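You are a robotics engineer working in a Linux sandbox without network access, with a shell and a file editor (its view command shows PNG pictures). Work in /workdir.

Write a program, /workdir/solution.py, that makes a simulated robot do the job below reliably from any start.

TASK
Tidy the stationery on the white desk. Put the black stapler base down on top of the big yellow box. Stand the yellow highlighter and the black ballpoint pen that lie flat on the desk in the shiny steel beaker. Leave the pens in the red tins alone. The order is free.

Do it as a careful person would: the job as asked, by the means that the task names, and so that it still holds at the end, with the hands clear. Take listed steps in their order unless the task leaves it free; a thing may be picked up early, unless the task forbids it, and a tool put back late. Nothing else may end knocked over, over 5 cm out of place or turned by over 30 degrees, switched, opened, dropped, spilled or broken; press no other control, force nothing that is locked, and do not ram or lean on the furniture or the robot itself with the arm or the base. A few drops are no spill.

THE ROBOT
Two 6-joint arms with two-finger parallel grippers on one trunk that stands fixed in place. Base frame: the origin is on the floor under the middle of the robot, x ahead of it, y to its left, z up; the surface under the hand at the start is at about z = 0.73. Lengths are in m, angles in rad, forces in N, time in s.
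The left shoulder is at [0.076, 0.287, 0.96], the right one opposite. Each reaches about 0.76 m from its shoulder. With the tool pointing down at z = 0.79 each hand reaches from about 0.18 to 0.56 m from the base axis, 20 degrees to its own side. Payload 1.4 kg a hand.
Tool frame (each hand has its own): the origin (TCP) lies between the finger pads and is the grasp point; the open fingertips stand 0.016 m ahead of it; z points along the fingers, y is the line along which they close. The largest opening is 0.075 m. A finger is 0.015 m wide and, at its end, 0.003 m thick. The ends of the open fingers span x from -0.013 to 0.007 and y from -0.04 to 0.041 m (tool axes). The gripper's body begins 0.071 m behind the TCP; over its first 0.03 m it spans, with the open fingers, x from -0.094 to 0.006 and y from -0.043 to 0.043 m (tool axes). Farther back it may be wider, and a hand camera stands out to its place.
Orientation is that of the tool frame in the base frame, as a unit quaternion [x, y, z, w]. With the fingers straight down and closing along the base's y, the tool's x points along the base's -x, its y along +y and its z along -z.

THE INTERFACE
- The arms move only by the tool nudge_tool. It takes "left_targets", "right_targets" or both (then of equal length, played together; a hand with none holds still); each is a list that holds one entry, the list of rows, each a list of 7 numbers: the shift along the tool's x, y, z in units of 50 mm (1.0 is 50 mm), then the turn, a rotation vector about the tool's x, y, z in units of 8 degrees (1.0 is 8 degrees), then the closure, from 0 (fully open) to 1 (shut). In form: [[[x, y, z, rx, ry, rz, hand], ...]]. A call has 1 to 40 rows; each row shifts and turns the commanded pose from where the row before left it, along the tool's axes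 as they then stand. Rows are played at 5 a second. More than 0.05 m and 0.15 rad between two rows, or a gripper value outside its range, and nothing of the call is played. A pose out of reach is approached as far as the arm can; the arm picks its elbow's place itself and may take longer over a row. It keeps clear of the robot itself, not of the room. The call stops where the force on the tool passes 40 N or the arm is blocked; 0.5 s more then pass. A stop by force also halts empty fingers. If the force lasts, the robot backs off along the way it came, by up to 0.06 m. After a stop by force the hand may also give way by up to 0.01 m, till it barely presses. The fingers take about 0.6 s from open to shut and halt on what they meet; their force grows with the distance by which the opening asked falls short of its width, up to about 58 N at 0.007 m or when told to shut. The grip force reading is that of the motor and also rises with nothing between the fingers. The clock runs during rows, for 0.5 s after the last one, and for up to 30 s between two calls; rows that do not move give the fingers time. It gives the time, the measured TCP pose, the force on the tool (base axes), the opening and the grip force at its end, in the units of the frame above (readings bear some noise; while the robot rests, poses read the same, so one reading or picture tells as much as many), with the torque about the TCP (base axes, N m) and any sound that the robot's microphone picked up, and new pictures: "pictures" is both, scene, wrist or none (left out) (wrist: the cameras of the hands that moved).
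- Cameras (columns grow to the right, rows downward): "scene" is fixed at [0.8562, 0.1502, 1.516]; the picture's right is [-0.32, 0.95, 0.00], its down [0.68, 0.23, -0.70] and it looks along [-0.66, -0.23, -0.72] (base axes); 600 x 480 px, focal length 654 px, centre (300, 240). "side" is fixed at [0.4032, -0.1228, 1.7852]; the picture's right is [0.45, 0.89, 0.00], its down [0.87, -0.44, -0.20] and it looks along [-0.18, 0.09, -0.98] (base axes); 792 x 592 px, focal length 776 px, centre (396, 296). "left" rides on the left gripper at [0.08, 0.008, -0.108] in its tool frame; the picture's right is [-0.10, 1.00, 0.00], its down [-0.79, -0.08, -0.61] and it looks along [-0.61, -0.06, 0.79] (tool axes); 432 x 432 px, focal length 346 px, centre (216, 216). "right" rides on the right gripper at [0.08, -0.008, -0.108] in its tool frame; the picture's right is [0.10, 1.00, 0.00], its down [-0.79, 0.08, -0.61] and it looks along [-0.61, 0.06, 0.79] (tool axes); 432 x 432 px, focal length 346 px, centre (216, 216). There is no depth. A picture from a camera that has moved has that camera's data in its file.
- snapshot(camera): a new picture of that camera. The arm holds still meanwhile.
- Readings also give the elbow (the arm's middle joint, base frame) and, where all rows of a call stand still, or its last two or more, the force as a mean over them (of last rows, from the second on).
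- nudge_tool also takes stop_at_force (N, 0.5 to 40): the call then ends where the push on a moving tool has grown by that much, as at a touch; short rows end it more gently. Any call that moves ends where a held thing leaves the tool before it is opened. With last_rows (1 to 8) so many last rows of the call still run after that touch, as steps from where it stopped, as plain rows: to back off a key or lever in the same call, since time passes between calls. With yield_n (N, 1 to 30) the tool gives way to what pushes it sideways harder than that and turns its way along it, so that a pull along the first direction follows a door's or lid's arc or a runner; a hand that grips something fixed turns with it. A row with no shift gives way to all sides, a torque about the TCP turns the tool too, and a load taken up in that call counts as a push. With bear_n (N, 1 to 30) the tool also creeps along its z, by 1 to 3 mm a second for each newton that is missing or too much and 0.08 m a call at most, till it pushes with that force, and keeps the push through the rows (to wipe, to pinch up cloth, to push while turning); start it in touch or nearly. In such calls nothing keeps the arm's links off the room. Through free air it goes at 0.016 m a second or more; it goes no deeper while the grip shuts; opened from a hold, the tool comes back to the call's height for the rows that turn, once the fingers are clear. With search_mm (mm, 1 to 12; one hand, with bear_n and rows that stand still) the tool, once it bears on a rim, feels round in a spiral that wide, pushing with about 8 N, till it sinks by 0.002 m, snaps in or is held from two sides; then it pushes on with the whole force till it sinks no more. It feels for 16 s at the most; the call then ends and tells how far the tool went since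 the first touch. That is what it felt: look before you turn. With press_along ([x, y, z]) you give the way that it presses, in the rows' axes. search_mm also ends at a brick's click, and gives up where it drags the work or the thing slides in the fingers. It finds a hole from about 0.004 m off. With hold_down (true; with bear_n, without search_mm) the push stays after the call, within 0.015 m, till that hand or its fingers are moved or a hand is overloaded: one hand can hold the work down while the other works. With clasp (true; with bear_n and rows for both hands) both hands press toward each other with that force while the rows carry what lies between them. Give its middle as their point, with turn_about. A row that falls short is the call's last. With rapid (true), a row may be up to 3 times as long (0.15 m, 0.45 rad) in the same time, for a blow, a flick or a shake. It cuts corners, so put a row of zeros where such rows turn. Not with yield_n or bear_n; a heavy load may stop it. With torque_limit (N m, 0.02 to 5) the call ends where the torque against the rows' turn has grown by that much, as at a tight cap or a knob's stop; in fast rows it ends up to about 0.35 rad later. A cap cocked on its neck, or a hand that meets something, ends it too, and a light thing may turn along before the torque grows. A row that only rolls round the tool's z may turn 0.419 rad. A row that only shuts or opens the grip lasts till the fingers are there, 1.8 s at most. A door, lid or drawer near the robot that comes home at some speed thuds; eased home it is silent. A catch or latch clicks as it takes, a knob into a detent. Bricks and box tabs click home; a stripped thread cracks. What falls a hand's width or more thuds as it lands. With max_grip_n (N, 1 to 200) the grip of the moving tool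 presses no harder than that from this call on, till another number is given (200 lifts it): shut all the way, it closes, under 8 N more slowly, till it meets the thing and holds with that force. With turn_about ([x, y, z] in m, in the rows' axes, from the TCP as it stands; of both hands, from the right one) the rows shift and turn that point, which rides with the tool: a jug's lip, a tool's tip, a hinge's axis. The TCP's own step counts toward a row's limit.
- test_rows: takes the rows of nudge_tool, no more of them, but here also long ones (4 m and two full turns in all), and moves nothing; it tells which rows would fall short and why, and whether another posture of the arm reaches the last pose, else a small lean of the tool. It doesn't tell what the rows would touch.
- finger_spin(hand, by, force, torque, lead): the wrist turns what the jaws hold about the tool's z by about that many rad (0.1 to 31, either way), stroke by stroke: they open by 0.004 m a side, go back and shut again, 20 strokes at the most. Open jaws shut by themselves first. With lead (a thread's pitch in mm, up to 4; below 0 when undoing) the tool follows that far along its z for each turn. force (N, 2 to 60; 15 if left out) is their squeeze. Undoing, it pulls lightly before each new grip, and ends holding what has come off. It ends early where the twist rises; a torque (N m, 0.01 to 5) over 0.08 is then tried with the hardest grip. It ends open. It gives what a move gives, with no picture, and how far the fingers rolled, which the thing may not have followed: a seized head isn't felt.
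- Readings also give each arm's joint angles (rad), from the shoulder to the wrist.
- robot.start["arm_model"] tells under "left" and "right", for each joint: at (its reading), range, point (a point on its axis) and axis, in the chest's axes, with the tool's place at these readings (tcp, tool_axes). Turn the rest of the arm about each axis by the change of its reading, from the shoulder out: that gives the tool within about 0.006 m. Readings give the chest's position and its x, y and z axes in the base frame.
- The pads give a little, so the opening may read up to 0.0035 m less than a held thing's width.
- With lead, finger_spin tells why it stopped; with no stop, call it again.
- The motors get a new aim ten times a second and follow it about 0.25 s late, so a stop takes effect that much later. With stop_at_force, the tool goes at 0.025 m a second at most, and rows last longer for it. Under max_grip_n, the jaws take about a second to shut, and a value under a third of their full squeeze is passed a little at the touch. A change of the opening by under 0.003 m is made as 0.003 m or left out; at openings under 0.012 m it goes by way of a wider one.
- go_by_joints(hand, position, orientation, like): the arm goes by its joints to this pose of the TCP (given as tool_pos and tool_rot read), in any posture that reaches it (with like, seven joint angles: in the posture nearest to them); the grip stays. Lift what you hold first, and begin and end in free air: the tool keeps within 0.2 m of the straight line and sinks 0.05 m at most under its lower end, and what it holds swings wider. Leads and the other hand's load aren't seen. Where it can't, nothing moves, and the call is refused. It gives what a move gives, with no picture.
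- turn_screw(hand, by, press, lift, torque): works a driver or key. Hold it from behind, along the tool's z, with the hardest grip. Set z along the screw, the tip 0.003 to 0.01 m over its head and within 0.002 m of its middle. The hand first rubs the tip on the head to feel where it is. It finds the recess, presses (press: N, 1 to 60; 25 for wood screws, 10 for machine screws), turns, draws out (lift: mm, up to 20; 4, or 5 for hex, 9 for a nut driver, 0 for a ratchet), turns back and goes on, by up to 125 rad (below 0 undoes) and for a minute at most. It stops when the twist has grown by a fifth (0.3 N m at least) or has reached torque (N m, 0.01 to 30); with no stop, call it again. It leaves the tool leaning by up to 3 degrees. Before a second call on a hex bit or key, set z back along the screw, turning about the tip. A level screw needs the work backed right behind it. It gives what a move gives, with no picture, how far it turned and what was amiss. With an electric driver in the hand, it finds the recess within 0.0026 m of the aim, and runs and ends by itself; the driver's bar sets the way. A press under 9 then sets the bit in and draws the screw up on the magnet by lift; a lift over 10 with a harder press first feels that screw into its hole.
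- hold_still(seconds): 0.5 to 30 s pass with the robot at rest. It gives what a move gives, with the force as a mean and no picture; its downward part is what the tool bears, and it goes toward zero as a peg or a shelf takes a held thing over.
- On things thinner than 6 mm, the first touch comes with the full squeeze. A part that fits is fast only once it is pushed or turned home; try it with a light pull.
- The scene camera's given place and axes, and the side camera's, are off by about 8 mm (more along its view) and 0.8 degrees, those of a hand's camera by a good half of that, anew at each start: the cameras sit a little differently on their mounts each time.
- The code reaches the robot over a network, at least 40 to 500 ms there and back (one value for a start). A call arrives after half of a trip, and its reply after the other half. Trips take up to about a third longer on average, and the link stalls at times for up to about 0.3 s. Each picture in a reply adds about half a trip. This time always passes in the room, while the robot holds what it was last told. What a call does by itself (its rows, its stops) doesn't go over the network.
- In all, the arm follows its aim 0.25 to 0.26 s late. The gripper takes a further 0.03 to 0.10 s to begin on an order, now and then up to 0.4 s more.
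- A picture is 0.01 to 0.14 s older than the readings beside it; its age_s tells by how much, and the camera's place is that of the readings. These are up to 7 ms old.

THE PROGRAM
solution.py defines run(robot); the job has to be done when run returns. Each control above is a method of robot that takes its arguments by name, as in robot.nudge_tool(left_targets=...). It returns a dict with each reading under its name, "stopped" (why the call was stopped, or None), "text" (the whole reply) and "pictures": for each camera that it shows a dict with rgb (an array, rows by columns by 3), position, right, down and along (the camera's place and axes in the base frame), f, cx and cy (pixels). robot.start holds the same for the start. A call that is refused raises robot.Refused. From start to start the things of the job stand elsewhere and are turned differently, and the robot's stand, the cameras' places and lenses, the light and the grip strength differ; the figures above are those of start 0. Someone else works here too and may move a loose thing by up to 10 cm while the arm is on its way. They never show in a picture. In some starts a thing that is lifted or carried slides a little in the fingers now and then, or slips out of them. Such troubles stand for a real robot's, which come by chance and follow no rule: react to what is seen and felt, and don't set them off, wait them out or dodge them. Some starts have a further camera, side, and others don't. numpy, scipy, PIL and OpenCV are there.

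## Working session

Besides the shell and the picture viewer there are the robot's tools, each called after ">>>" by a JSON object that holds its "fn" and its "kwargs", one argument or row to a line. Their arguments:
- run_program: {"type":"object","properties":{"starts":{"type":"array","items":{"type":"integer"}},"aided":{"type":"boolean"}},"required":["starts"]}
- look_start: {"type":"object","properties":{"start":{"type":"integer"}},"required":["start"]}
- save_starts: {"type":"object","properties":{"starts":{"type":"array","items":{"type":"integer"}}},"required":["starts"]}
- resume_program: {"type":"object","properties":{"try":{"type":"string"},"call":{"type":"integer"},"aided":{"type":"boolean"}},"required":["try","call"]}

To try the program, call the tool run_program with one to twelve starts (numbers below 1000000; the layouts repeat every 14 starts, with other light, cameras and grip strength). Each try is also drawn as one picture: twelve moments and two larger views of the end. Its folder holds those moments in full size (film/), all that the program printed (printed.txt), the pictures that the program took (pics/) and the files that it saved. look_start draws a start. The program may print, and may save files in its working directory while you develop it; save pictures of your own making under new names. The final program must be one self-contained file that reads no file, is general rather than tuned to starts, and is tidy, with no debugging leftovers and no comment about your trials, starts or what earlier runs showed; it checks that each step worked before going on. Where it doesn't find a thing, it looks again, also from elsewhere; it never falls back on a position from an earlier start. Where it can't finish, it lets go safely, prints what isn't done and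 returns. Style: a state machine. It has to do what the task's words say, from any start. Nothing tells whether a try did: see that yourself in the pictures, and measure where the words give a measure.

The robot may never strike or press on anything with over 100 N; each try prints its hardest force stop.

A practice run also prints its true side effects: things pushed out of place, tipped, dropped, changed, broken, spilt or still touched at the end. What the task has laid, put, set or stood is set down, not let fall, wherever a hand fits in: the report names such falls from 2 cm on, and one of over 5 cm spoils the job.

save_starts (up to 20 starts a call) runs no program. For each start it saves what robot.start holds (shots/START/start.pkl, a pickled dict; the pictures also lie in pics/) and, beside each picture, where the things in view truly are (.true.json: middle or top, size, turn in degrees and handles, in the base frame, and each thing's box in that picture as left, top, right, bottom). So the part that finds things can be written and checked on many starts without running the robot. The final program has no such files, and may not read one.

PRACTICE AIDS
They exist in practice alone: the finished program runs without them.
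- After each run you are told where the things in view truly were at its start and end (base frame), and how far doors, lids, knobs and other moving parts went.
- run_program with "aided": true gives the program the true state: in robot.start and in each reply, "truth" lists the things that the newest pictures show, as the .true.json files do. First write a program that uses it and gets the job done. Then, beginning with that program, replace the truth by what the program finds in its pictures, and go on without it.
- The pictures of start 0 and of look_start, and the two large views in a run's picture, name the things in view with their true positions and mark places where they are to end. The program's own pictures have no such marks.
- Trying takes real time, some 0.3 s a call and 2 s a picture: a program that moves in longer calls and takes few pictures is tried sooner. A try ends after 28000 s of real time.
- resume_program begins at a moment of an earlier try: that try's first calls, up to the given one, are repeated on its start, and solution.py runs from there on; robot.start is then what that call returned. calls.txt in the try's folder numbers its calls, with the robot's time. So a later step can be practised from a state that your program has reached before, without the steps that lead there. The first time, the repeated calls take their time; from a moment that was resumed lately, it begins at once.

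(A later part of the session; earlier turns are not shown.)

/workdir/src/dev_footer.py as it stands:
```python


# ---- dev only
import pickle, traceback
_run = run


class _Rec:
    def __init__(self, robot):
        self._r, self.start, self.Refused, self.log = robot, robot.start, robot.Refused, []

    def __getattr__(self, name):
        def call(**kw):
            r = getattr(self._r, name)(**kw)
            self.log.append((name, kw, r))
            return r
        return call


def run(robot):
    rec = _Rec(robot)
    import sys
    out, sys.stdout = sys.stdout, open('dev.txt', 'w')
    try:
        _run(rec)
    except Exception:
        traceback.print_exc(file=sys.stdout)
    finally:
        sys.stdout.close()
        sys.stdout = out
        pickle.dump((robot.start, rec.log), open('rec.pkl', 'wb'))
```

```bash
cd /workdir && cat build.sh && cat src/p1_geometry.py && cat tools/load.py tools/recm.py tools/timeline.py
```

```text
#!/bin/bash
cd /workdir; cat src/p[0-9]*_*.py > solution.py; [ "$1" = dev ] && cat src/dev_footer.py >> solution.py; python -m py_compile solution.py && wc -l solution.py
"""Tidy the desk: the stapler onto the yellow box, both loose pens into the steel beaker.

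The program surveys the desk, calibrates its arms and cameras on the things that it sees, and
then runs a state machine that picks, carries, sets down and checks one thing after the other.
Lengths are in m, angles in rad, and places in the robot's base frame unless said otherwise.
"""
from collections import Counter
from contextlib import suppress
from copy import copy
from dataclasses import dataclass
from functools import lru_cache
from itertools import product
from typing import NamedTuple

import cv2
import numpy as np
from scipy.spatial.transform import Rotation, Slerp

# ---------------------------------------------------------------------------- geometry

DESK = 0.73
UP = np.array([0.0, 0.0, 1.0])
DEGREE = np.pi / 180


def about_x(angle):
    c, s = np.cos(angle), np.sin(angle)
    return np.array([[1, 0, 0], [0, c, -s], [0, s, c]])


def about_y(angle):
    c, s = np.cos(angle), np.sin(angle)
    return np.array([[c, 0, s], [0, 1, 0], [-s, 0, c]])


def about_z(angle):
    c, s = np.cos(angle), np.sin(angle)
    return np.array([[c, -s, 0], [s, c, 0], [0, 0, 1]])


def about(vector):
    return cv2.Rodrigues(np.asarray(vector, float))[0]


def turn_of(axes):
    return Rotation.from_matrix(axes).as_rotvec()


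def heading(vector):
    return np.arctan2(vector[1], vector[0])


def length(vector):
    return np.linalg.norm(vector, axis=-1)


class Pose(NamedTuple):
    """A frame: its origin and its axes (as columns) in the frame above it."""
    at: np.ndarray
    axes: np.ndarray

    def outer(self, points):
        return points @ self.axes.T + self.at

    def inner(self, points):
        return (points - self.at) @ self.axes

    def then(self, other):
        return Pose(self.outer(other.at), self.axes @ other.axes)

    def inverse(self):
        return Pose(-self.at @ self.axes, self.axes.T)

    def shifted(self, shift):
        return Pose(self.at + shift, self.axes)

    def slid(self, step):
        """Moved over the desk by (x, y, turn about the vertical)."""
        return Pose(self.at + [step[0], step[1], 0], about_z(step[2]) @ self.axes)


def block(xs, ys, zs):
    return np.array(list(product(xs, ys, zs)), float)


def ring(radius, height, count=48):
    angles = np.linspace(0, 2 * np.pi, count, endpoint=False)
    return np.c_[radius * np.cos(angles), radius * np.sin(angles), np.full(count, height)]


def tube(*sections):
    """Points of a body along x, from oval sections (x, half width, half height, middle z)."""
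    circle = ring(1, 0, 16)
    return np.vstack([np.c_[np.full(16, x), circle[:, 0] * wide, z + circle[:, 1] * high]
                      for x, wide, high, z in sections])


def solve(errors, start, spread, tolerance, rounds=4, trust=1.0):
    """Robust least squares for unknowns that lie about `spread` from zero."""
    guess = np.array(start, float)
    for _ in range(rounds):
        now = errors(guess)
        slope = np.stack([(errors(guess + step) - now) / 1e-3 for step in np.diag(spread * 1e-3)], 1)
        weighted = slope.T * trust / (tolerance ** 2 + now ** 2)
        guess -= spread * np.linalg.solve(weighted @ slope + np.eye(len(guess)),
                                          weighted @ now + guess / spread)
    return guess


# ---------------------------------------------------------------------------- the things

@dataclass(frozen=True, eq=False)
class Thing:
    """A thing of the job. Its frame lies in its middle, x along it and z up as it stands."""
    name: str
    tone: str
    size: np.ndarray
    points: np.ndarray

    def lying(self, x, y, yaw, floor=DESK):
        return Pose(np.array([x, y, floor + self.size[2] / 2]), about_z(yaw))


def pen_shape(*sections):
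    return tube(*[(x, radius, radius, 0) for x, radius in sections])


BOX = Thing('yellow box', 'yellow', np.array([0.16, 0.1, 0.05]),
            block((-0.0794, 0.0794), (-0.0495, 0.0495), (-0.025, 0.0245)))
STAPLER = Thing('stapler', 'dark', np.array([0.15, 0.038, 0.056]), np.vstack([
    *[block((-x, x), (-y, y), (-0.028, -0.021))
      for x, y in ((0.074, 0.0085), (0.071, 0.015), (0.0645, 0.018))],
    tube((-0.069, 0.008, 0.0055, 0.0175), (-0.062, 0.0165, 0.0115, 0.02), (-0.03, 0.019, 0.013, 0.02),
         (0.021, 0.0187, 0.013, 0.014), (0.067, 0.0174, 0.012, 0.004), (0.073, 0.012, 0.009, 0.0))]))
BEAKER = Thing('beaker', 'dark', np.array([0.076, 0.076, 0.11]), ring(0.038, 0.0555))
HIGHLIGHTER = Thing('highlighter', 'yellow', np.array([0.115, 0.017, 0.017]),
                    pen_shape((-0.0566, 0.0028), (-0.0444, 0.0074), (0.056, 0.0086)))
BALLPOINT = Thing('ballpoint pen', 'dark', np.array([0.14, 0.009, 0.01]),
                  pen_shape((-0.069, 0.0015), (-0.056, 0.004), (0.0, 0.0045), (0.069, 0.0043)))
BOX_TOP = DESK + BOX.size[2]
BEAKER_FLOOR, BEAKER_RIM = DESK + 0.005, DESK + BEAKER.size[2]
PENS = HIGHLIGHTER, BALLPOINT
THINGS = {thing.name: thing for thing in (BOX, STAPLER, BEAKER, HIGHLIGHTER, BALLPOINT)}


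# ---------------------------------------------------------------------------- the arms

FULL_OPENING = 0.075
FINGERS_DOWN = np.diag([-1.0, 1.0, -1.0])
TOOL_IN_WRIST = np.array([[0, 0, 1.0], [0, 1, 0], [-1, 0, 0]])
TCP_FROM_WRIST = np.array([0.0441, 0, 0.1663])
SHOULDER_OUT, UPPER_ARM, FOREARM, WRIST = 0.02, 0.264, np.array([0.245, 0, 0.06]), 0.074
FINGER = np.vstack([block((-0.013, 0.007), (0, 0.003), (0.016,)),
                    block((-0.03, 0.006), (0, 0.008), (-0.01,)),
                    block((-0.092, 0.006), (0, 0.027), (-0.058, -0.075))])
PALM = block((-0.094, 0.006), (-0.043, 0.043), (-0.071, -0.095))
HAND_CAMERA = np.array([0.087, 0, -0.118])

# What may be amiss with an arm: its joints' zeros, its place, its camera's place and aim.
ARM_SPREAD = np.r_[np.array([0.6, 0.6, 0.8, 3.5, 3.5, 3.5]) * DEGREE, [0.006] * 3,
                   [0.007] * 3, [0.3 * DEGREE] * 3]


def fingers(opening):
    """The corners of both fingers in the tool frame."""
    return [(FINGER + [0, opening / 2, 0]) * [1, side, 1] for side in (1, -1)]


class Arm:
    """An arm's kinematics, both as its motors read and as corrected by the calibration."""

    def __init__(self, name, start):
        model = start['arm_model'][name]
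        self.name = name
        self.side = 1 if name == 'left' else -1
        self.base = np.r_[model['point'][0][:2], 0] + start['chest position']
        self.low, self.high = np.delete(model['range'], 2, 0).T
        self.usual = self.read_joints(Pose(self.base + [0.34, -0.1 * self.side, -0.14], FINGERS_DOWN))
        self.calibrate(np.zeros(len(ARM_SPREAD)))

    def calibrate(self, faults):
        """Takes on the faults; the arm's own place is off by faults[6:9] in its usual posture."""
        self.faults = faults
        self.zeros = faults[:6]
        self.shift = (faults[6:9] + self.read_pose(self.usual).at
                      - self.read_pose(self.usual + self.zeros).at)

    def chain(self, joints):
        """The tool's pose, and the shoulder, elbow, forearm's end, wrist and wrist motor."""
        swing = about_z(-self.side * joints[0])
        pitch = joints[1] + joints[2] - np.pi / 2
        hand = swing @ about_y(pitch + joints[3])
        shoulder = self.base + swing[:, 0] * SHOULDER_OUT
        elbow = shoulder + swing @ about_y(joints[1])[:, 2] * UPPER_ARM
        cuff = elbow + swing @ about_y(pitch) @ FOREARM
        wrist = cuff + hand[:, 0] * WRIST
        axes = (hand @ about_z(self.side * (joints[4] - np.pi / 2))
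                @ about_x(-self.side * joints[5]) @ TOOL_IN_WRIST)
        return (Pose(wrist + axes @ TCP_FROM_WRIST, axes),
                np.array([shoulder, elbow, cuff, wrist, wrist + hand[:, 2] * 0.065]))

    def read_pose(self, joints):
        return self.chain(joints)[0]

    def read_joints(self, pose):
        """The joint angles (elbow up) at which the motors read this pose, or None."""
        wrist = pose.at - pose.axes @ TCP_FROM_WRIST - self.base
        swing = heading(wrist)
        hand = about_z(-swing) @ pose.axes @ TOOL_IN_WRIST.T
        pitch = np.arctan2(-hand[2, 0], hand[0, 0])
        out = np.hypot(*wrist[:2]) - SHOULDER_OUT - WRIST * np.cos(pitch)
        up = wrist[2] + WRIST * np.sin(pitch)
        span, forearm = np.hypot(out, up), np.hypot(FOREARM[0], FOREARM[2])
        if not 0.1 < span < UPPER_ARM + forearm:
            return None
        lean = np.arctan2(out, up) - np.arccos(
            (UPPER_ARM ** 2 + span ** 2 - forearm ** 2) / (2 * UPPER_ARM * span))
        slope = (np.arctan2(UPPER_ARM * np.cos(lean) - up, out - UPPER_ARM * np.sin(lean))
                 + np.arctan2(FOREARM[2], FOREARM[0]))
        return np.array([-self.side * swing, lean, slope - lean + np.pi / 2, pitch - slope,
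                         self.side * np.arcsin(np.clip(hand[1, 0], -1, 1)) + np.pi / 2,
                         -self.side * np.arctan2(-hand[1, 2], hand[1, 1])])

    def pose(self, joints):
        """Where the tool truly is at these readings."""
        return self.read_pose(joints + self.zeros).shifted(self.shift)

    def joints(self, pose):
        """The readings at which the tool truly has this pose, or None."""
        joints = self.read_joints(pose.shifted(-self.shift))
        return None if joints is None else joints - self.zeros

    def leeway(self, joints):
        """How far the posture is from a joint's end and from the stretched elbow."""
        if joints is None:
            return -1.0
        return min(np.min(joints - self.low), np.min(self.high - joints), joints[2] - 0.45)

    def body(self, joints):
        """The tool's true pose, and the arm as capsules (one end, other end, radius)."""
        tool, knots = self.chain(joints + self.zeros)
        tool = tool.shifted(self.shift)
        shoulder, elbow, cuff, wrist, motor = knots + self.shift
        barrel, camera = tool.outer(np.array([[-0.044, 0, -0.1], HAND_CAMERA]))
        return tool, [(shoulder, elbow, 0.05), (elbow, cuff, 0.055), (cuff, motor, 0.04),
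                      (wrist, motor, 0.04), (wrist, barrel, 0.035), (barrel, camera, 0.019)]
import glob,pickle,json,sys,time,types
def source(parts=None):
    return ''.join(open(f).read() for f in sorted(glob.glob('/workdir/src/p[0-9]*_*.py')))
exec(compile(source(),'prog','exec'))
np.set_printoptions(precision=3,suppress=True,linewidth=170)
TRUE={'photo paper box':BOX,'stapler':STAPLER,'steel beaker':BEAKER,'highlighter':HIGHLIGHTER,'ballpoint pen':BALLPOINT}
def truth_poses(things):
    return {TRUE[t['name']].name:TRUE[t['name']].lying(*t['centre'][:2],np.radians(t['yaw'])) for t in things if t['name'] in TRUE}
def postures_of(r): return {h:(np.delete(r[h+'_joint angles'],2),r[h+'_width']) for h in ('left','right')}
def shot(s):
    st=pickle.load(open(f'/workdir/shots/{s}/start.pkl','rb'));T=[]
    for f in glob.glob(f'/workdir/shots/{s}/pics/*.true.json'): T+=json.load(open(f))['things']
    return st,truth_poses(T)
def dyaw(a,b): return np.degrees((heading(a.axes[:,0])-heading(b.axes[:,0])+np.pi)%(2*np.pi)-np.pi)
def draw(view,items,scale=1,mask=None):
    im=np.dstack([view.grey]*3);im[...,0]-=view.tones['yellow'].clip(0)*.7;im=(255*(im.clip(0,255)/255)**.7)
    m=view.clear if mask is None else mask
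    im[...,2]+=(1-m)*40;im=cv2.resize(im.clip(0,255).astype(np.uint8),None,fx=scale,fy=scale,interpolation=cv2.INTER_CUBIC)
    for P,col in items:
        if view.camera.depth(P).min()<0.02: continue
        u=(view.camera.project(P)+.5)*scale-.5
        cv2.polylines(im,[cv2.convexHull((u*8).astype(np.int32))],True,col,1,cv2.LINE_AA,3)
    return im
def survey_log(run):
    L=pickle.load(open(f'/workdir/runs/{run}/log.pkl','rb'));rig=Rig(L[0]['r']);views=[];T={}
    for e in L[1:]:
        for c,p in e['r'].get('pictures',{}).items(): views.append(View(rig,c,p,postures_of(e['r'])))
        T.update(truth_poses(e['r'].get('truth',[])))
    T.update(truth_poses(L[0]['r']['truth']))
    return L,rig,views,T
import os
def truth3d(things):
    out={}
    for t in things:
        if t['name'] in TRUE:
            th=TRUE[t['name']];c=np.array(t['centre'],float);out[th.name]=(c,t.get('yaw'),t.get('tilt'),t)
    return out
def recorded(run,redo=False):
    """rig (calibrated), survey views, poses, calls: list of (i,name,kw,reply,postures,view)"""
    st,L=pickle.load(open(f'/workdir/runs/{run}/rec.pkl','rb'));rig=Rig(st);rd=st;C=[]
    for i,(n,kw,r) in enumerate(L):
        if 'left_tool_pos' in r: rd=r
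        C.append(types.SimpleNamespace(i=i,name=n,kw=kw,r=r,rd=rd,post=postures_of(rd),cam=kw.get('camera')))
    def view(c): return View(rig,c.cam,c.r['pictures'][c.cam],c.post)
    k=[c.i for c in C if c.cam=='right'][6]
    f=f'/workdir/runs/{run}/cal.pkl'
    if redo or not os.path.exists(f):
        views=[view(c) for c in C[:k+1] if c.cam];P=calibrate(rig,views)
        pickle.dump(({h:rig.faults(h) for h in [*rig.arms,*rig.fixed]},{k:tuple(v) for k,v in P.items()}),open(f,'wb'))
    F,P=pickle.load(open(f,'rb'))
    for h,x in F.items(): rig.calibrate(h,x)
    return st,rig,{k:Pose(*v) for k,v in P.items()},C,view,k
import pickle, sys, numpy as np, cv2
sys.path.insert(0,'/workdir/tools')
from mont import mont
# recm.py RUN cams cols scale first_call last_call
st,L=pickle.load(open(f'/workdir/runs/{sys.argv[1]}/rec.pkl','rb'))
cams=sys.argv[2].split(',');ims=[];a,b=(int(sys.argv[5]),int(sys.argv[6])) if len(sys.argv)>5 else (0,9999)
for i,(n,kw,r) in enumerate(L):
    for c in cams:
        if a<=i<=b and c in r.get('pictures',{}):
            im=r['pictures'][c]['rgb'][:,:,::-1].copy();im=(255*(im/255)**0.75).astype(np.uint8)
            cv2.putText(im,f"{i} {c}",(5,20),0,0.7,(0,255,0),2);ims.append(im)
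print(len(ims));cv2.imwrite('/workdir/view/a.png',mont(ims,int(sys.argv[3]),float(sys.argv[4])))
import pickle,sys,numpy as np
N={'photo paper box':'box','stapler':'stap','steel beaker':'beak','highlighter':'high','ballpoint pen':'ball'}
for run in sys.argv[1:]:
    st,L=pickle.load(open(f'/workdir/runs/{run}/rec.pkl','rb'));last={};rd=st;print('==',run)
    for i,(n,kw,r) in enumerate([('start',{},st)]+L,-1):
        if 'left_tool_pos' in r: rd=r
        if r.get('stopped'): print(i,'STOP',r['stopped'])
        for t in r.get('truth',[]):
            if t['name'] in N:
                k=N[t['name']];c=np.array(t['centre'])
                if k in last and np.linalg.norm(c-last[k][1])>0.003: print(i,k,'since',last[k][0],last[k][1],'->',c,t.get('yaw'),t.get('tilt'),'t',rd['time_s'],'L',rd['left_tool_pos'],'R',rd['right_tool_pos'])
                last[k]=(i,c)
```

```bash
cd /workdir && ./build.sh dev
```

```text
1399 solution.py
```

>>> {"fn": "run_program", "kwargs": {
  "starts": [10,11,13,0,1,2],
  "aided": true
}}

```text
start 10: the program ran to its end; ended at 213 s after 152 calls; force stops 0; side effects: none; picture: runs/009_start10/film.png
truly, at the start (base frame, m): stapler middle [0.361, 0.018, 0.746], turned 27.0 degrees; photo paper box middle [0.358, 0.238, 0.755], turned 78.0 degrees; highlighter middle [0.469, -0.218, 0.739], turned 20.0 degrees; steel beaker middle [0.374, -0.109, 0.785], turned -133.0 degrees; ballpoint pen middle [0.572, 0.257, 0.735], turned -118.0 degrees; stapler arm middle [0.362, 0.019, 0.771], turned to -0.0 degrees (shut 0.0, open 9.0); keyboard ctrl key middle [0.584, 0.128, 0.743], slid to -0.0 (shut 0.0, open 0.003); keyboard fn key middle [0.585, 0.099, 0.743], slid to -0.0 (shut 0.0, open 0.003);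 keyboard alt key middle [0.586, 0.07, 0.743], slid to -0.0 (shut 0.0, open 0.003); keyboard shift key middle [0.605, 0.119, 0.743], slid to -0.0 (shut 0.0, open 0.003); keyboard y key middle [0.606, 0.085, 0.743], slid to -0.0 (shut 0.0, open 0.003); keyboard x key middle [0.607, 0.066, 0.743], slid to -0.0 (shut 0.0, open 0.003); keyboard c key middle [0.607, 0.047, 0.743], slid to -0.0 (shut 0.0, open 0.003); keyboard caps key middle [0.626, 0.125, 0.743], slid to -0.0 (shut 0.0, open 0.003); keyboard space key middle [0.588, -0.006, 0.743], slid to -0.0 (shut 0.0, open 0.003); keyboard left key middle [0.591, -0.088, 0.743], slid to -0.0 (shut 0.0, open 0.003)
truly, at the end (base frame, m): stapler middle [0.356, 0.232, 0.796], turned 78.0 degrees; photo paper box middle [0.358, 0.238, 0.755], turned 78.0 degrees; highlighter middle [0.37, -0.095, 0.792], turned 97.0 degrees; steel beaker middle [0.374, -0.109, 0.785], turned -133.0 degrees; ballpoint pen middle [0.388, -0.111, 0.801], turned 26.0 degrees; stapler arm middle [0.356, 0.234, 0.821], turned to -0.0 degrees (shut 0.0, open 9.0); document folder middle [0.45, -0.548, 0.747], turned -88.0 degrees; document folder middle [0.45, -0.548, 0.74], turned -90.0 degrees; document folder middle [0.45, -0.548, 0.733], turned -91.0 degrees; thick envelope middle [0.4, 0.765, 0.744], turned -93.0 degrees; sticky note pad middle [0.55, -0.55, 0.755], turned -65.0 degrees; notebook middle [0.39, 0.788, 0.736], turned -90.0 degrees
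truly, parts that move: stapler arm turns from 0 (shut) to 9 (open) degrees: -0 at the start, -0 to -0 on the way, -0 at the end; keyboard ctrl key slides from 0 (shut) to 3 (open) mm: -0 at the start, -0 to -0 on the way, -0 at the end; keyboard fn key slides from 0 (shut) to 3 (open) mm: -0 at the start, -0 to -0 on the way, -0 at the end; keyboard alt key slides from 0 (shut) to 3 (open) mm: -0 at the start, -0 to -0 on the way, -0 at the end; keyboard shift key slides from 0 (shut) to 3 (open) mm: -0 at the start, -0 to -0 on the way, -0 at the end; keyboard y key slides from 0 (shut) to 3 (open) mm: -0 at the start, -0 to -0 on the way, -0 at the end; keyboard x key slides from 0 (shut) to 3 (open) mm: -0 at the start, -0 to -0 on the way, -0 at the end; keyboard c key slides from 0 (shut) to 3 (open) mm: -0 at the start, -0 to -0 on the way, -0 at the end

start 11: the program ran to its end; ended at 510 s after 312 calls; force stops 0; side effects: keyboard kback was pressed out of turn; picture: runs/009_start11/film.png
truly, at the start (base frame, m): stapler middle [0.325, -0.016, 0.746], turned -123.0 degrees; photo paper box middle [0.317, 0.296, 0.755], turned 155.0 degrees; highlighter middle [0.38, -0.21, 0.739], turned -173.0 degrees; steel beaker middle [0.442, -0.085, 0.785], turned 88.0 degrees; ballpoint pen middle [0.482, 0.227, 0.735], turned -98.0 degrees; computer mouse middle [0.54, -0.29, 0.749], turned -10.0 degrees; keyboard right key middle [0.542, -0.126, 0.743], slid to -0.0 (shut 0.0, open 0.003); keyboard down key middle [0.563, -0.125, 0.743], slid to -0.0 (shut 0.0, open 0.003); document folder middle [0.4, -0.548, 0.747], turned -88.0 degrees; document folder middle [0.4, -0.548, 0.74], turned -89.0 degrees; document folder middle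 [0.4, -0.548, 0.733], turned -91.0 degrees; keyboard left key middle [0.541, -0.088, 0.743], slid to -0.0 (shut 0.0, open 0.003); enter key middle [0.595, -0.124, 0.743], slid to -0.0 (shut 0.0, open 0.003); lid middle [0.68, -0.385, 0.833], turned -90.0 degrees; sticky note pad middle [0.5, -0.55, 0.755], turned -65.0 degrees; keyboard up key middle [0.562, -0.087, 0.743], slid to -0.0 (shut 0.0, open 0.003)
truly, at the end (base frame, m): stapler middle [0.318, 0.301, 0.796], turned -24.0 degrees; photo paper box middle [0.317, 0.296, 0.755], turned 155.0 degrees; highlighter middle [0.444, -0.094, 0.791], turned 9.0 degrees; steel beaker middle [0.442, -0.083, 0.785], turned 89.0 degrees; ballpoint pen middle [0.459, -0.067, 0.803], turned 92.0 degrees; stapler arm middle [0.319, 0.301, 0.821], turned to -0.0 degrees (shut 0.0, open 9.0); document folder middle [0.4, -0.548, 0.747], turned -88.0 degrees; document folder middle [0.4, -0.548, 0.74], turned -89.0 degrees; document folder middle [0.4, -0.548, 0.733], turned -91.0 degrees; sticky note pad middle [0.5, -0.55, 0.755], turned -65.0 degrees; thick envelope middle [0.35, 0.765, 0.744], turned -93.0 degrees; notebook middle [0.34, 0.788, 0.736], turned -90.0 degrees; headset middle [0.599, 0.548, 0.759], turned -82.0 degrees
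truly, parts that move: keyboard right key slides from 0 (shut) to 3 (open) mm: -0 at the start, -0 to -0 on the way, -0 at the end; keyboard down key slides from 0 (shut) to 3 (open) mm: -0 at the start, -0 to -0 on the way, -0 at the end; keyboard left key slides from 0 (shut) to 3 (open) mm: -0 at the start, -0 to -0 on the way, -0 at the end; enter key slides from 0 (shut) to 3 (open) mm: -0 at the start, -0 to -0 on the way, -0 at the end; keyboard up key slides from 0 (shut) to 3 (open) mm: -0 at the start, -0 to -0 on the way, -0 at the end; keyboard ctrl key slides from 0 (shut) to 3 (open) mm: -0 at the start, -0 to -0 on the way, -0 at the end; keyboard shift key slides from 0 (shut) to 3 (open) mm: -0 at the start, -0 to -0 on the way, -0 at the end; keyboard fn key slides from 0 (shut) to 3 (open) mm: -0 at the start, -0 to -0 on the way, -0 at the end

start 13: the program ran to its end; ended at 203 s after 140 calls; force stops 0; side effects: none; picture: runs/009_start13/film.png
truly, at the start (base frame, m): stapler middle [0.354, 0.05, 0.746], turned -16.0 degrees; photo paper box middle [0.433, 0.305, 0.755], turned -15.0 degrees; highlighter middle [0.39, -0.184, 0.739], turned -116.0 degrees; steel beaker middle [0.451, -0.066, 0.785], turned -78.0 degrees; ballpoint pen middle [0.62, 0.187, 0.735], turned 176.0 degrees; computer mouse middle [0.59, -0.29, 0.749], turned -10.0 degrees; stapler arm middle [0.355, 0.05, 0.771], turned to -0.0 degrees (shut 0.0, open 9.0); document folder middle [0.45, -0.548, 0.747], turned -88.0 degrees; document folder middle [0.45, -0.548, 0.74], turned -89.0 degrees; document folder middle [0.45, -0.548, 0.733], turned -91.0 degrees; keyboard right key middle [0.592, -0.126, 0.743], slid to -0.0 (shut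 0.0, open 0.003); keyboard down key middle [0.613, -0.125, 0.743], slid to -0.0 (shut 0.0, open 0.003); keyboard left key middle [0.591, -0.088, 0.743], slid to -0.0 (shut 0.0, open 0.003); sticky note pad middle [0.55, -0.55, 0.755], turned -65.0 degrees; keyboard up key middle [0.612, -0.087, 0.743], slid to -0.0 (shut 0.0, open 0.003); enter key middle [0.645, -0.124, 0.743], slid to -0.0 (shut 0.0, open 0.003)
truly, at the end (base frame, m): stapler middle [0.437, 0.304, 0.796], turned -15.0 degrees; photo paper box middle [0.433, 0.305, 0.755], turned -15.0 degrees; highlighter middle [0.441, -0.064, 0.791], turned 169.0 degrees; steel beaker middle [0.451, -0.066, 0.785], turned -78.0 degrees; ballpoint pen middle [0.459, -0.058, 0.804], turned 169.0 degrees; stapler arm middle [0.438, 0.303, 0.821], turned to -0.0 degrees (shut 0.0, open 9.0); document folder middle [0.45, -0.548, 0.747], turned -88.0 degrees; document folder middle [0.45, -0.548, 0.74], turned -89.0 degrees; document folder middle [0.45, -0.548, 0.733], turned -91.0 degrees; sticky note pad middle [0.55, -0.55, 0.755], turned -65.0 degrees
truly, parts that move: stapler arm turns from 0 (shut) to 9 (open) degrees: -0 at the start, -0 to -0 on the way, -0 at the end; keyboard right key slides from 0 (shut) to 3 (open) mm: -0 at the start, -0 to -0 on the way, -0 at the end; keyboard down key slides from 0 (shut) to 3 (open) mm: -0 at the start, -0 to -0 on the way, -0 at the end; keyboard left key slides from 0 (shut) to 3 (open) mm: -0 at the start, -0 to -0 on the way, -0 at the end; keyboard up key slides from 0 (shut) to 3 (open) mm: -0 at the start, -0 to -0 on the way, -0 at the end; enter key slides from 0 (shut) to 3 (open) mm: -0 at the start, -0 to -0 on the way, -0 at the end; keyboard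 ctrl key slides from 0 (shut) to 3 (open) mm: -0 at the start, -0 to -0 on the way, -0 at the end; keyboard shift key slides from 0 (shut) to 3 (open) mm: -0 at the start, -0 to -0 on the way, -0 at the end

start 0: the program ran to its end; ended at 220 s after 153 calls; force stops 0; side effects: none; picture: runs/009_start0/film.png
truly, at the start (base frame, m): stapler middle [0.267, 0.055, 0.746], turned 68.0 degrees; photo paper box middle [0.361, 0.226, 0.755], turned -1.0 degrees; highlighter middle [0.36, -0.322, 0.739], turned -72.0 degrees; steel beaker middle [0.433, -0.055, 0.785], turned -66.0 degrees; ballpoint pen middle [0.434, 0.087, 0.735], turned 71.0 degrees; stapler arm middle [0.268, 0.056, 0.771], turned to -0.0 degrees (shut 0.0, open 9.0); keyboard ctrl key middle [0.534, 0.128, 0.743], slid to -0.0 (shut 0.0, open 0.003); keyboard fn key middle [0.535, 0.099, 0.743], slid to -0.0 (shut 0.0, open 0.003); keyboard alt key middle [0.536, 0.07, 0.743], slid to -0.0 (shut 0.0, open 0.003); keyboard right key middle [0.542, -0.126, 0.743], slid to -0.0 (shut 0.0, open 0.003); keyboard left key middle [0.541, -0.088, 0.743], slid to -0.0 (shut 0.0, open 0.003); keyboard shift key middle [0.555, 0.119, 0.743], slid to -0.0 (shut 0.0, open 0.003); keyboard y key middle [0.556, 0.085, 0.743], slid to -0.0 (shut 0.0, open 0.003); keyboard space key middle [0.538, -0.006, 0.743], slid to -0.0 (shut 0.0, open 0.003); keyboard x key middle [0.557, 0.066, 0.743], slid to -0.0 (shut 0.0, open 0.003); keyboard down key middle [0.563, -0.126, 0.743], slid to -0.0 (shut 0.0, open 0.003)
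truly, at the end (base frame, m): stapler middle [0.365, 0.226, 0.796], turned 179.0 degrees; photo paper box middle [0.361, 0.226, 0.755], turned -1.0 degrees; highlighter middle [0.441, -0.054, 0.791], turned -134.0 degrees; steel beaker middle [0.433, -0.055, 0.785], turned -66.0 degrees; ballpoint pen middle [0.423, -0.069, 0.802], turned -78.0 degrees; document folder middle [0.4, -0.548, 0.747], turned -88.0 degrees; document folder middle [0.4, -0.548, 0.74], turned -90.0 degrees; document folder middle [0.4, -0.548, 0.733], turned -91.0 degrees; stapler arm middle [0.364, 0.226, 0.821], turned to -0.0 degrees (shut 0.0, open 9.0); sticky note pad middle [0.5, -0.55, 0.755], turned -65.0 degrees
truly, parts that move: stapler arm turns from 0 (shut) to 9 (open) degrees: -0 at the start, -0 to -0 on the way, -0 at the end; keyboard ctrl key slides from 0 (shut) to 3 (open) mm: -0 at the start, -0 to -0 on the way, -0 at the end; keyboard fn key slides from 0 (shut) to 3 (open) mm: -0 at the start, -0 to -0 on the way, -0 at the end; keyboard alt key slides from 0 (shut) to 3 (open) mm: -0 at the start, -0 to -0 on the way, -0 at the end; keyboard right key slides from 0 (shut) to 3 (open) mm: -0 at the start, -0 to -0 on the way, -0 at the end; keyboard left key slides from 0 (shut) to 3 (open) mm: -0 at the start, -0 to -0 on the way, -0 at the end; keyboard shift key slides from 0 (shut) to 3 (open) mm: -0 at the start, -0 to -0 on the way, -0 at the end; keyboard y key slides from 0 (shut) to 3 (open) mm: -0 at the start, -0 to -0 on the way, -0 at the end

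start 1: the program ran to its end; ended at 247 s after 191 calls; force stops 0; side effects: none; picture: runs/009_start1/film.png
truly, at the start (base frame, m): stapler middle [0.329, 0.046, 0.746], turned -53.0 degrees; photo paper box middle [0.378, 0.226, 0.755], turned -121.0 degrees; highlighter middle [0.396, -0.266, 0.739], turned -36.0 degrees; steel beaker middle [0.488, -0.092, 0.785], turned -35.0 degrees; ballpoint pen middle [0.575, 0.305, 0.735], turned 3.0 degrees; stapler arm middle [0.33, 0.045, 0.771], turned to -0.0 degrees (shut 0.0, open 9.0); keyboard ctrl key middle [0.583, 0.128, 0.743], slid to -0.0 (shut 0.0, open 0.003); keyboard fn key middle [0.584, 0.099, 0.743], slid to -0.0 (shut 0.0, open 0.003); keyboard alt key middle [0.586, 0.07, 0.743], slid to -0.0 (shut 0.0, open 0.003); keyboard shift key middle [0.605, 0.119, 0.743], slid to -0.0 (shut 0.0, open 0.003); keyboard y key middle [0.606, 0.086, 0.743], slid to -0.0 (shut 0.0, open 0.003); keyboard x key middle [0.607, 0.066, 0.743], slid to -0.0 (shut 0.0, open 0.003); keyboard c key middle [0.607, 0.047, 0.743], slid to -0.0 (shut 0.0, open 0.003); keyboard space key middle [0.588, -0.006, 0.743], slid to -0.0 (shut 0.0, open 0.003); keyboard caps key middle [0.626, 0.125, 0.743], slid to -0.0 (shut 0.0, open 0.003); keyboard v key middle [0.608, 0.028, 0.743], slid to -0.0 (shut 0.0, open 0.003)
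truly, at the end (base frame, m): stapler middle [0.378, 0.227, 0.796], turned 60.0 degrees; photo paper box middle [0.378, 0.226, 0.755], turned -121.0 degrees; highlighter middle [0.489, -0.08, 0.792], turned 91.0 degrees; steel beaker middle [0.488, -0.092, 0.785], turned -35.0 degrees; ballpoint pen middle [0.471, -0.088, 0.804], turned 77.0 degrees; document folder middle [0.45, -0.548, 0.747], turned -88.0 degrees; document folder middle [0.45, -0.548, 0.74], turned -89.0 degrees; stapler arm middle [0.378, 0.228, 0.821], turned to -0.0 degrees (shut 0.0, open 9.0); document folder middle [0.45, -0.548, 0.733], turned -91.0 degrees; thick envelope middle [0.4, 0.765, 0.744], turned -93.0 degrees; sticky note pad middle [0.55, -0.55, 0.755], turned -65.0 degrees; notebook middle [0.39, 0.788, 0.736], turned -90.0 degrees
truly, parts that move: stapler arm turns from 0 (shut) to 9 (open) degrees: -0 at the start, -0 to -0 on the way, -0 at the end; keyboard ctrl key slides from 0 (shut) to 3 (open) mm: -0 at the start, -0 to -0 on the way, -0 at the end; keyboard fn key slides from 0 (shut) to 3 (open) mm: -0 at the start, -0 to -0 on the way, -0 at the end; keyboard alt key slides from 0 (shut) to 3 (open) mm: -0 at the start, -0 to -0 on the way, -0 at the end; keyboard shift key slides from 0 (shut) to 3 (open) mm: -0 at the start, -0 to -0 on the way, -0 at the end; keyboard y key slides from 0 (shut) to 3 (open) mm: -0 at the start, -0 to -0 on the way, -0 at the end; keyboard x key slides from 0 (shut) to 3 (open) mm: -0 at the start, -0 to -0 on the way, -0 at the end; keyboard c key slides from 0 (shut) to 3 (open) mm: -0 at the start, -0 to -0 on the way, -0 at the end

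start 2: the program ran to its end; ended at 207 s after 140 calls; force stops 0; side effects: none; picture: runs/009_start2/film.png
truly, at the start (base frame, m): stapler middle [0.522, 0.042, 0.746], turned -86.0 degrees; photo paper box middle [0.46, 0.27, 0.755], turned -32.0 degrees; highlighter middle [0.382, -0.228, 0.739], turned -58.0 degrees; steel beaker middle [0.508, -0.117, 0.785], turned 60.0 degrees; ballpoint pen middle [0.582, 0.141, 0.735], turned -95.0 degrees; stapler arm middle [0.522, 0.04, 0.771], turned to -0.0 degrees (shut 0.0, open 9.0)
truly, at the end (base frame, m): stapler middle [0.464, 0.267, 0.796], turned -32.0 degrees; photo paper box middle [0.46, 0.27, 0.755], turned -32.0 degrees; highlighter middle [0.501, -0.12, 0.792], turned -67.0 degrees; steel beaker middle [0.493, -0.109, 0.785], turned 55.0 degrees; ballpoint pen middle [0.488, -0.126, 0.801], turned 116.0 degrees; stapler arm middle [0.466, 0.267, 0.821], turned to -0.0 degrees (shut 0.0, open 9.0); document folder middle [0.5, -0.548, 0.747], turned -88.0 degrees; document folder middle [0.5, -0.548, 0.74], turned -90.0 degrees; document folder middle [0.5, -0.548, 0.733], turned -91.0 degrees; thick envelope middle [0.45, 0.765, 0.744], turned -93.0 degrees
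truly, parts that move: stapler arm turns from 0 (shut) to 9 (open) degrees: -0 at the start, -0 to -0 on the way, -0 at the end; keyboard ctrl key slides from 0 (shut) to 3 (open) mm: -0 at the start, -0 to -0 on the way, -0 at the end; keyboard fn key slides from 0 (shut) to 3 (open) mm: -0 at the start, -0 to -0 on the way, -0 at the end; keyboard shift key slides from 0 (shut) to 3 (open) mm: -0 at the start, -0 to -0 on the way, -0 at the end; keyboard caps key slides from 0 (shut) to 3 (open) mm: -0 at the start, -0 to -0 on the way, -0 at the end; keyboard alt key slides from 0 (shut) to 3 (open) mm: -0 at the start, -0 to -0 on the way, -0 at the end; keyboard y key slides from 0 (shut) to 3 (open) mm: -0 at the start, -0 to -0 on the way, -0 at the end; keyboard tab key slides from 0 (shut) to 3 (open) mm: -0 at the start, -0 to -0 on the way, -0 at the end
```

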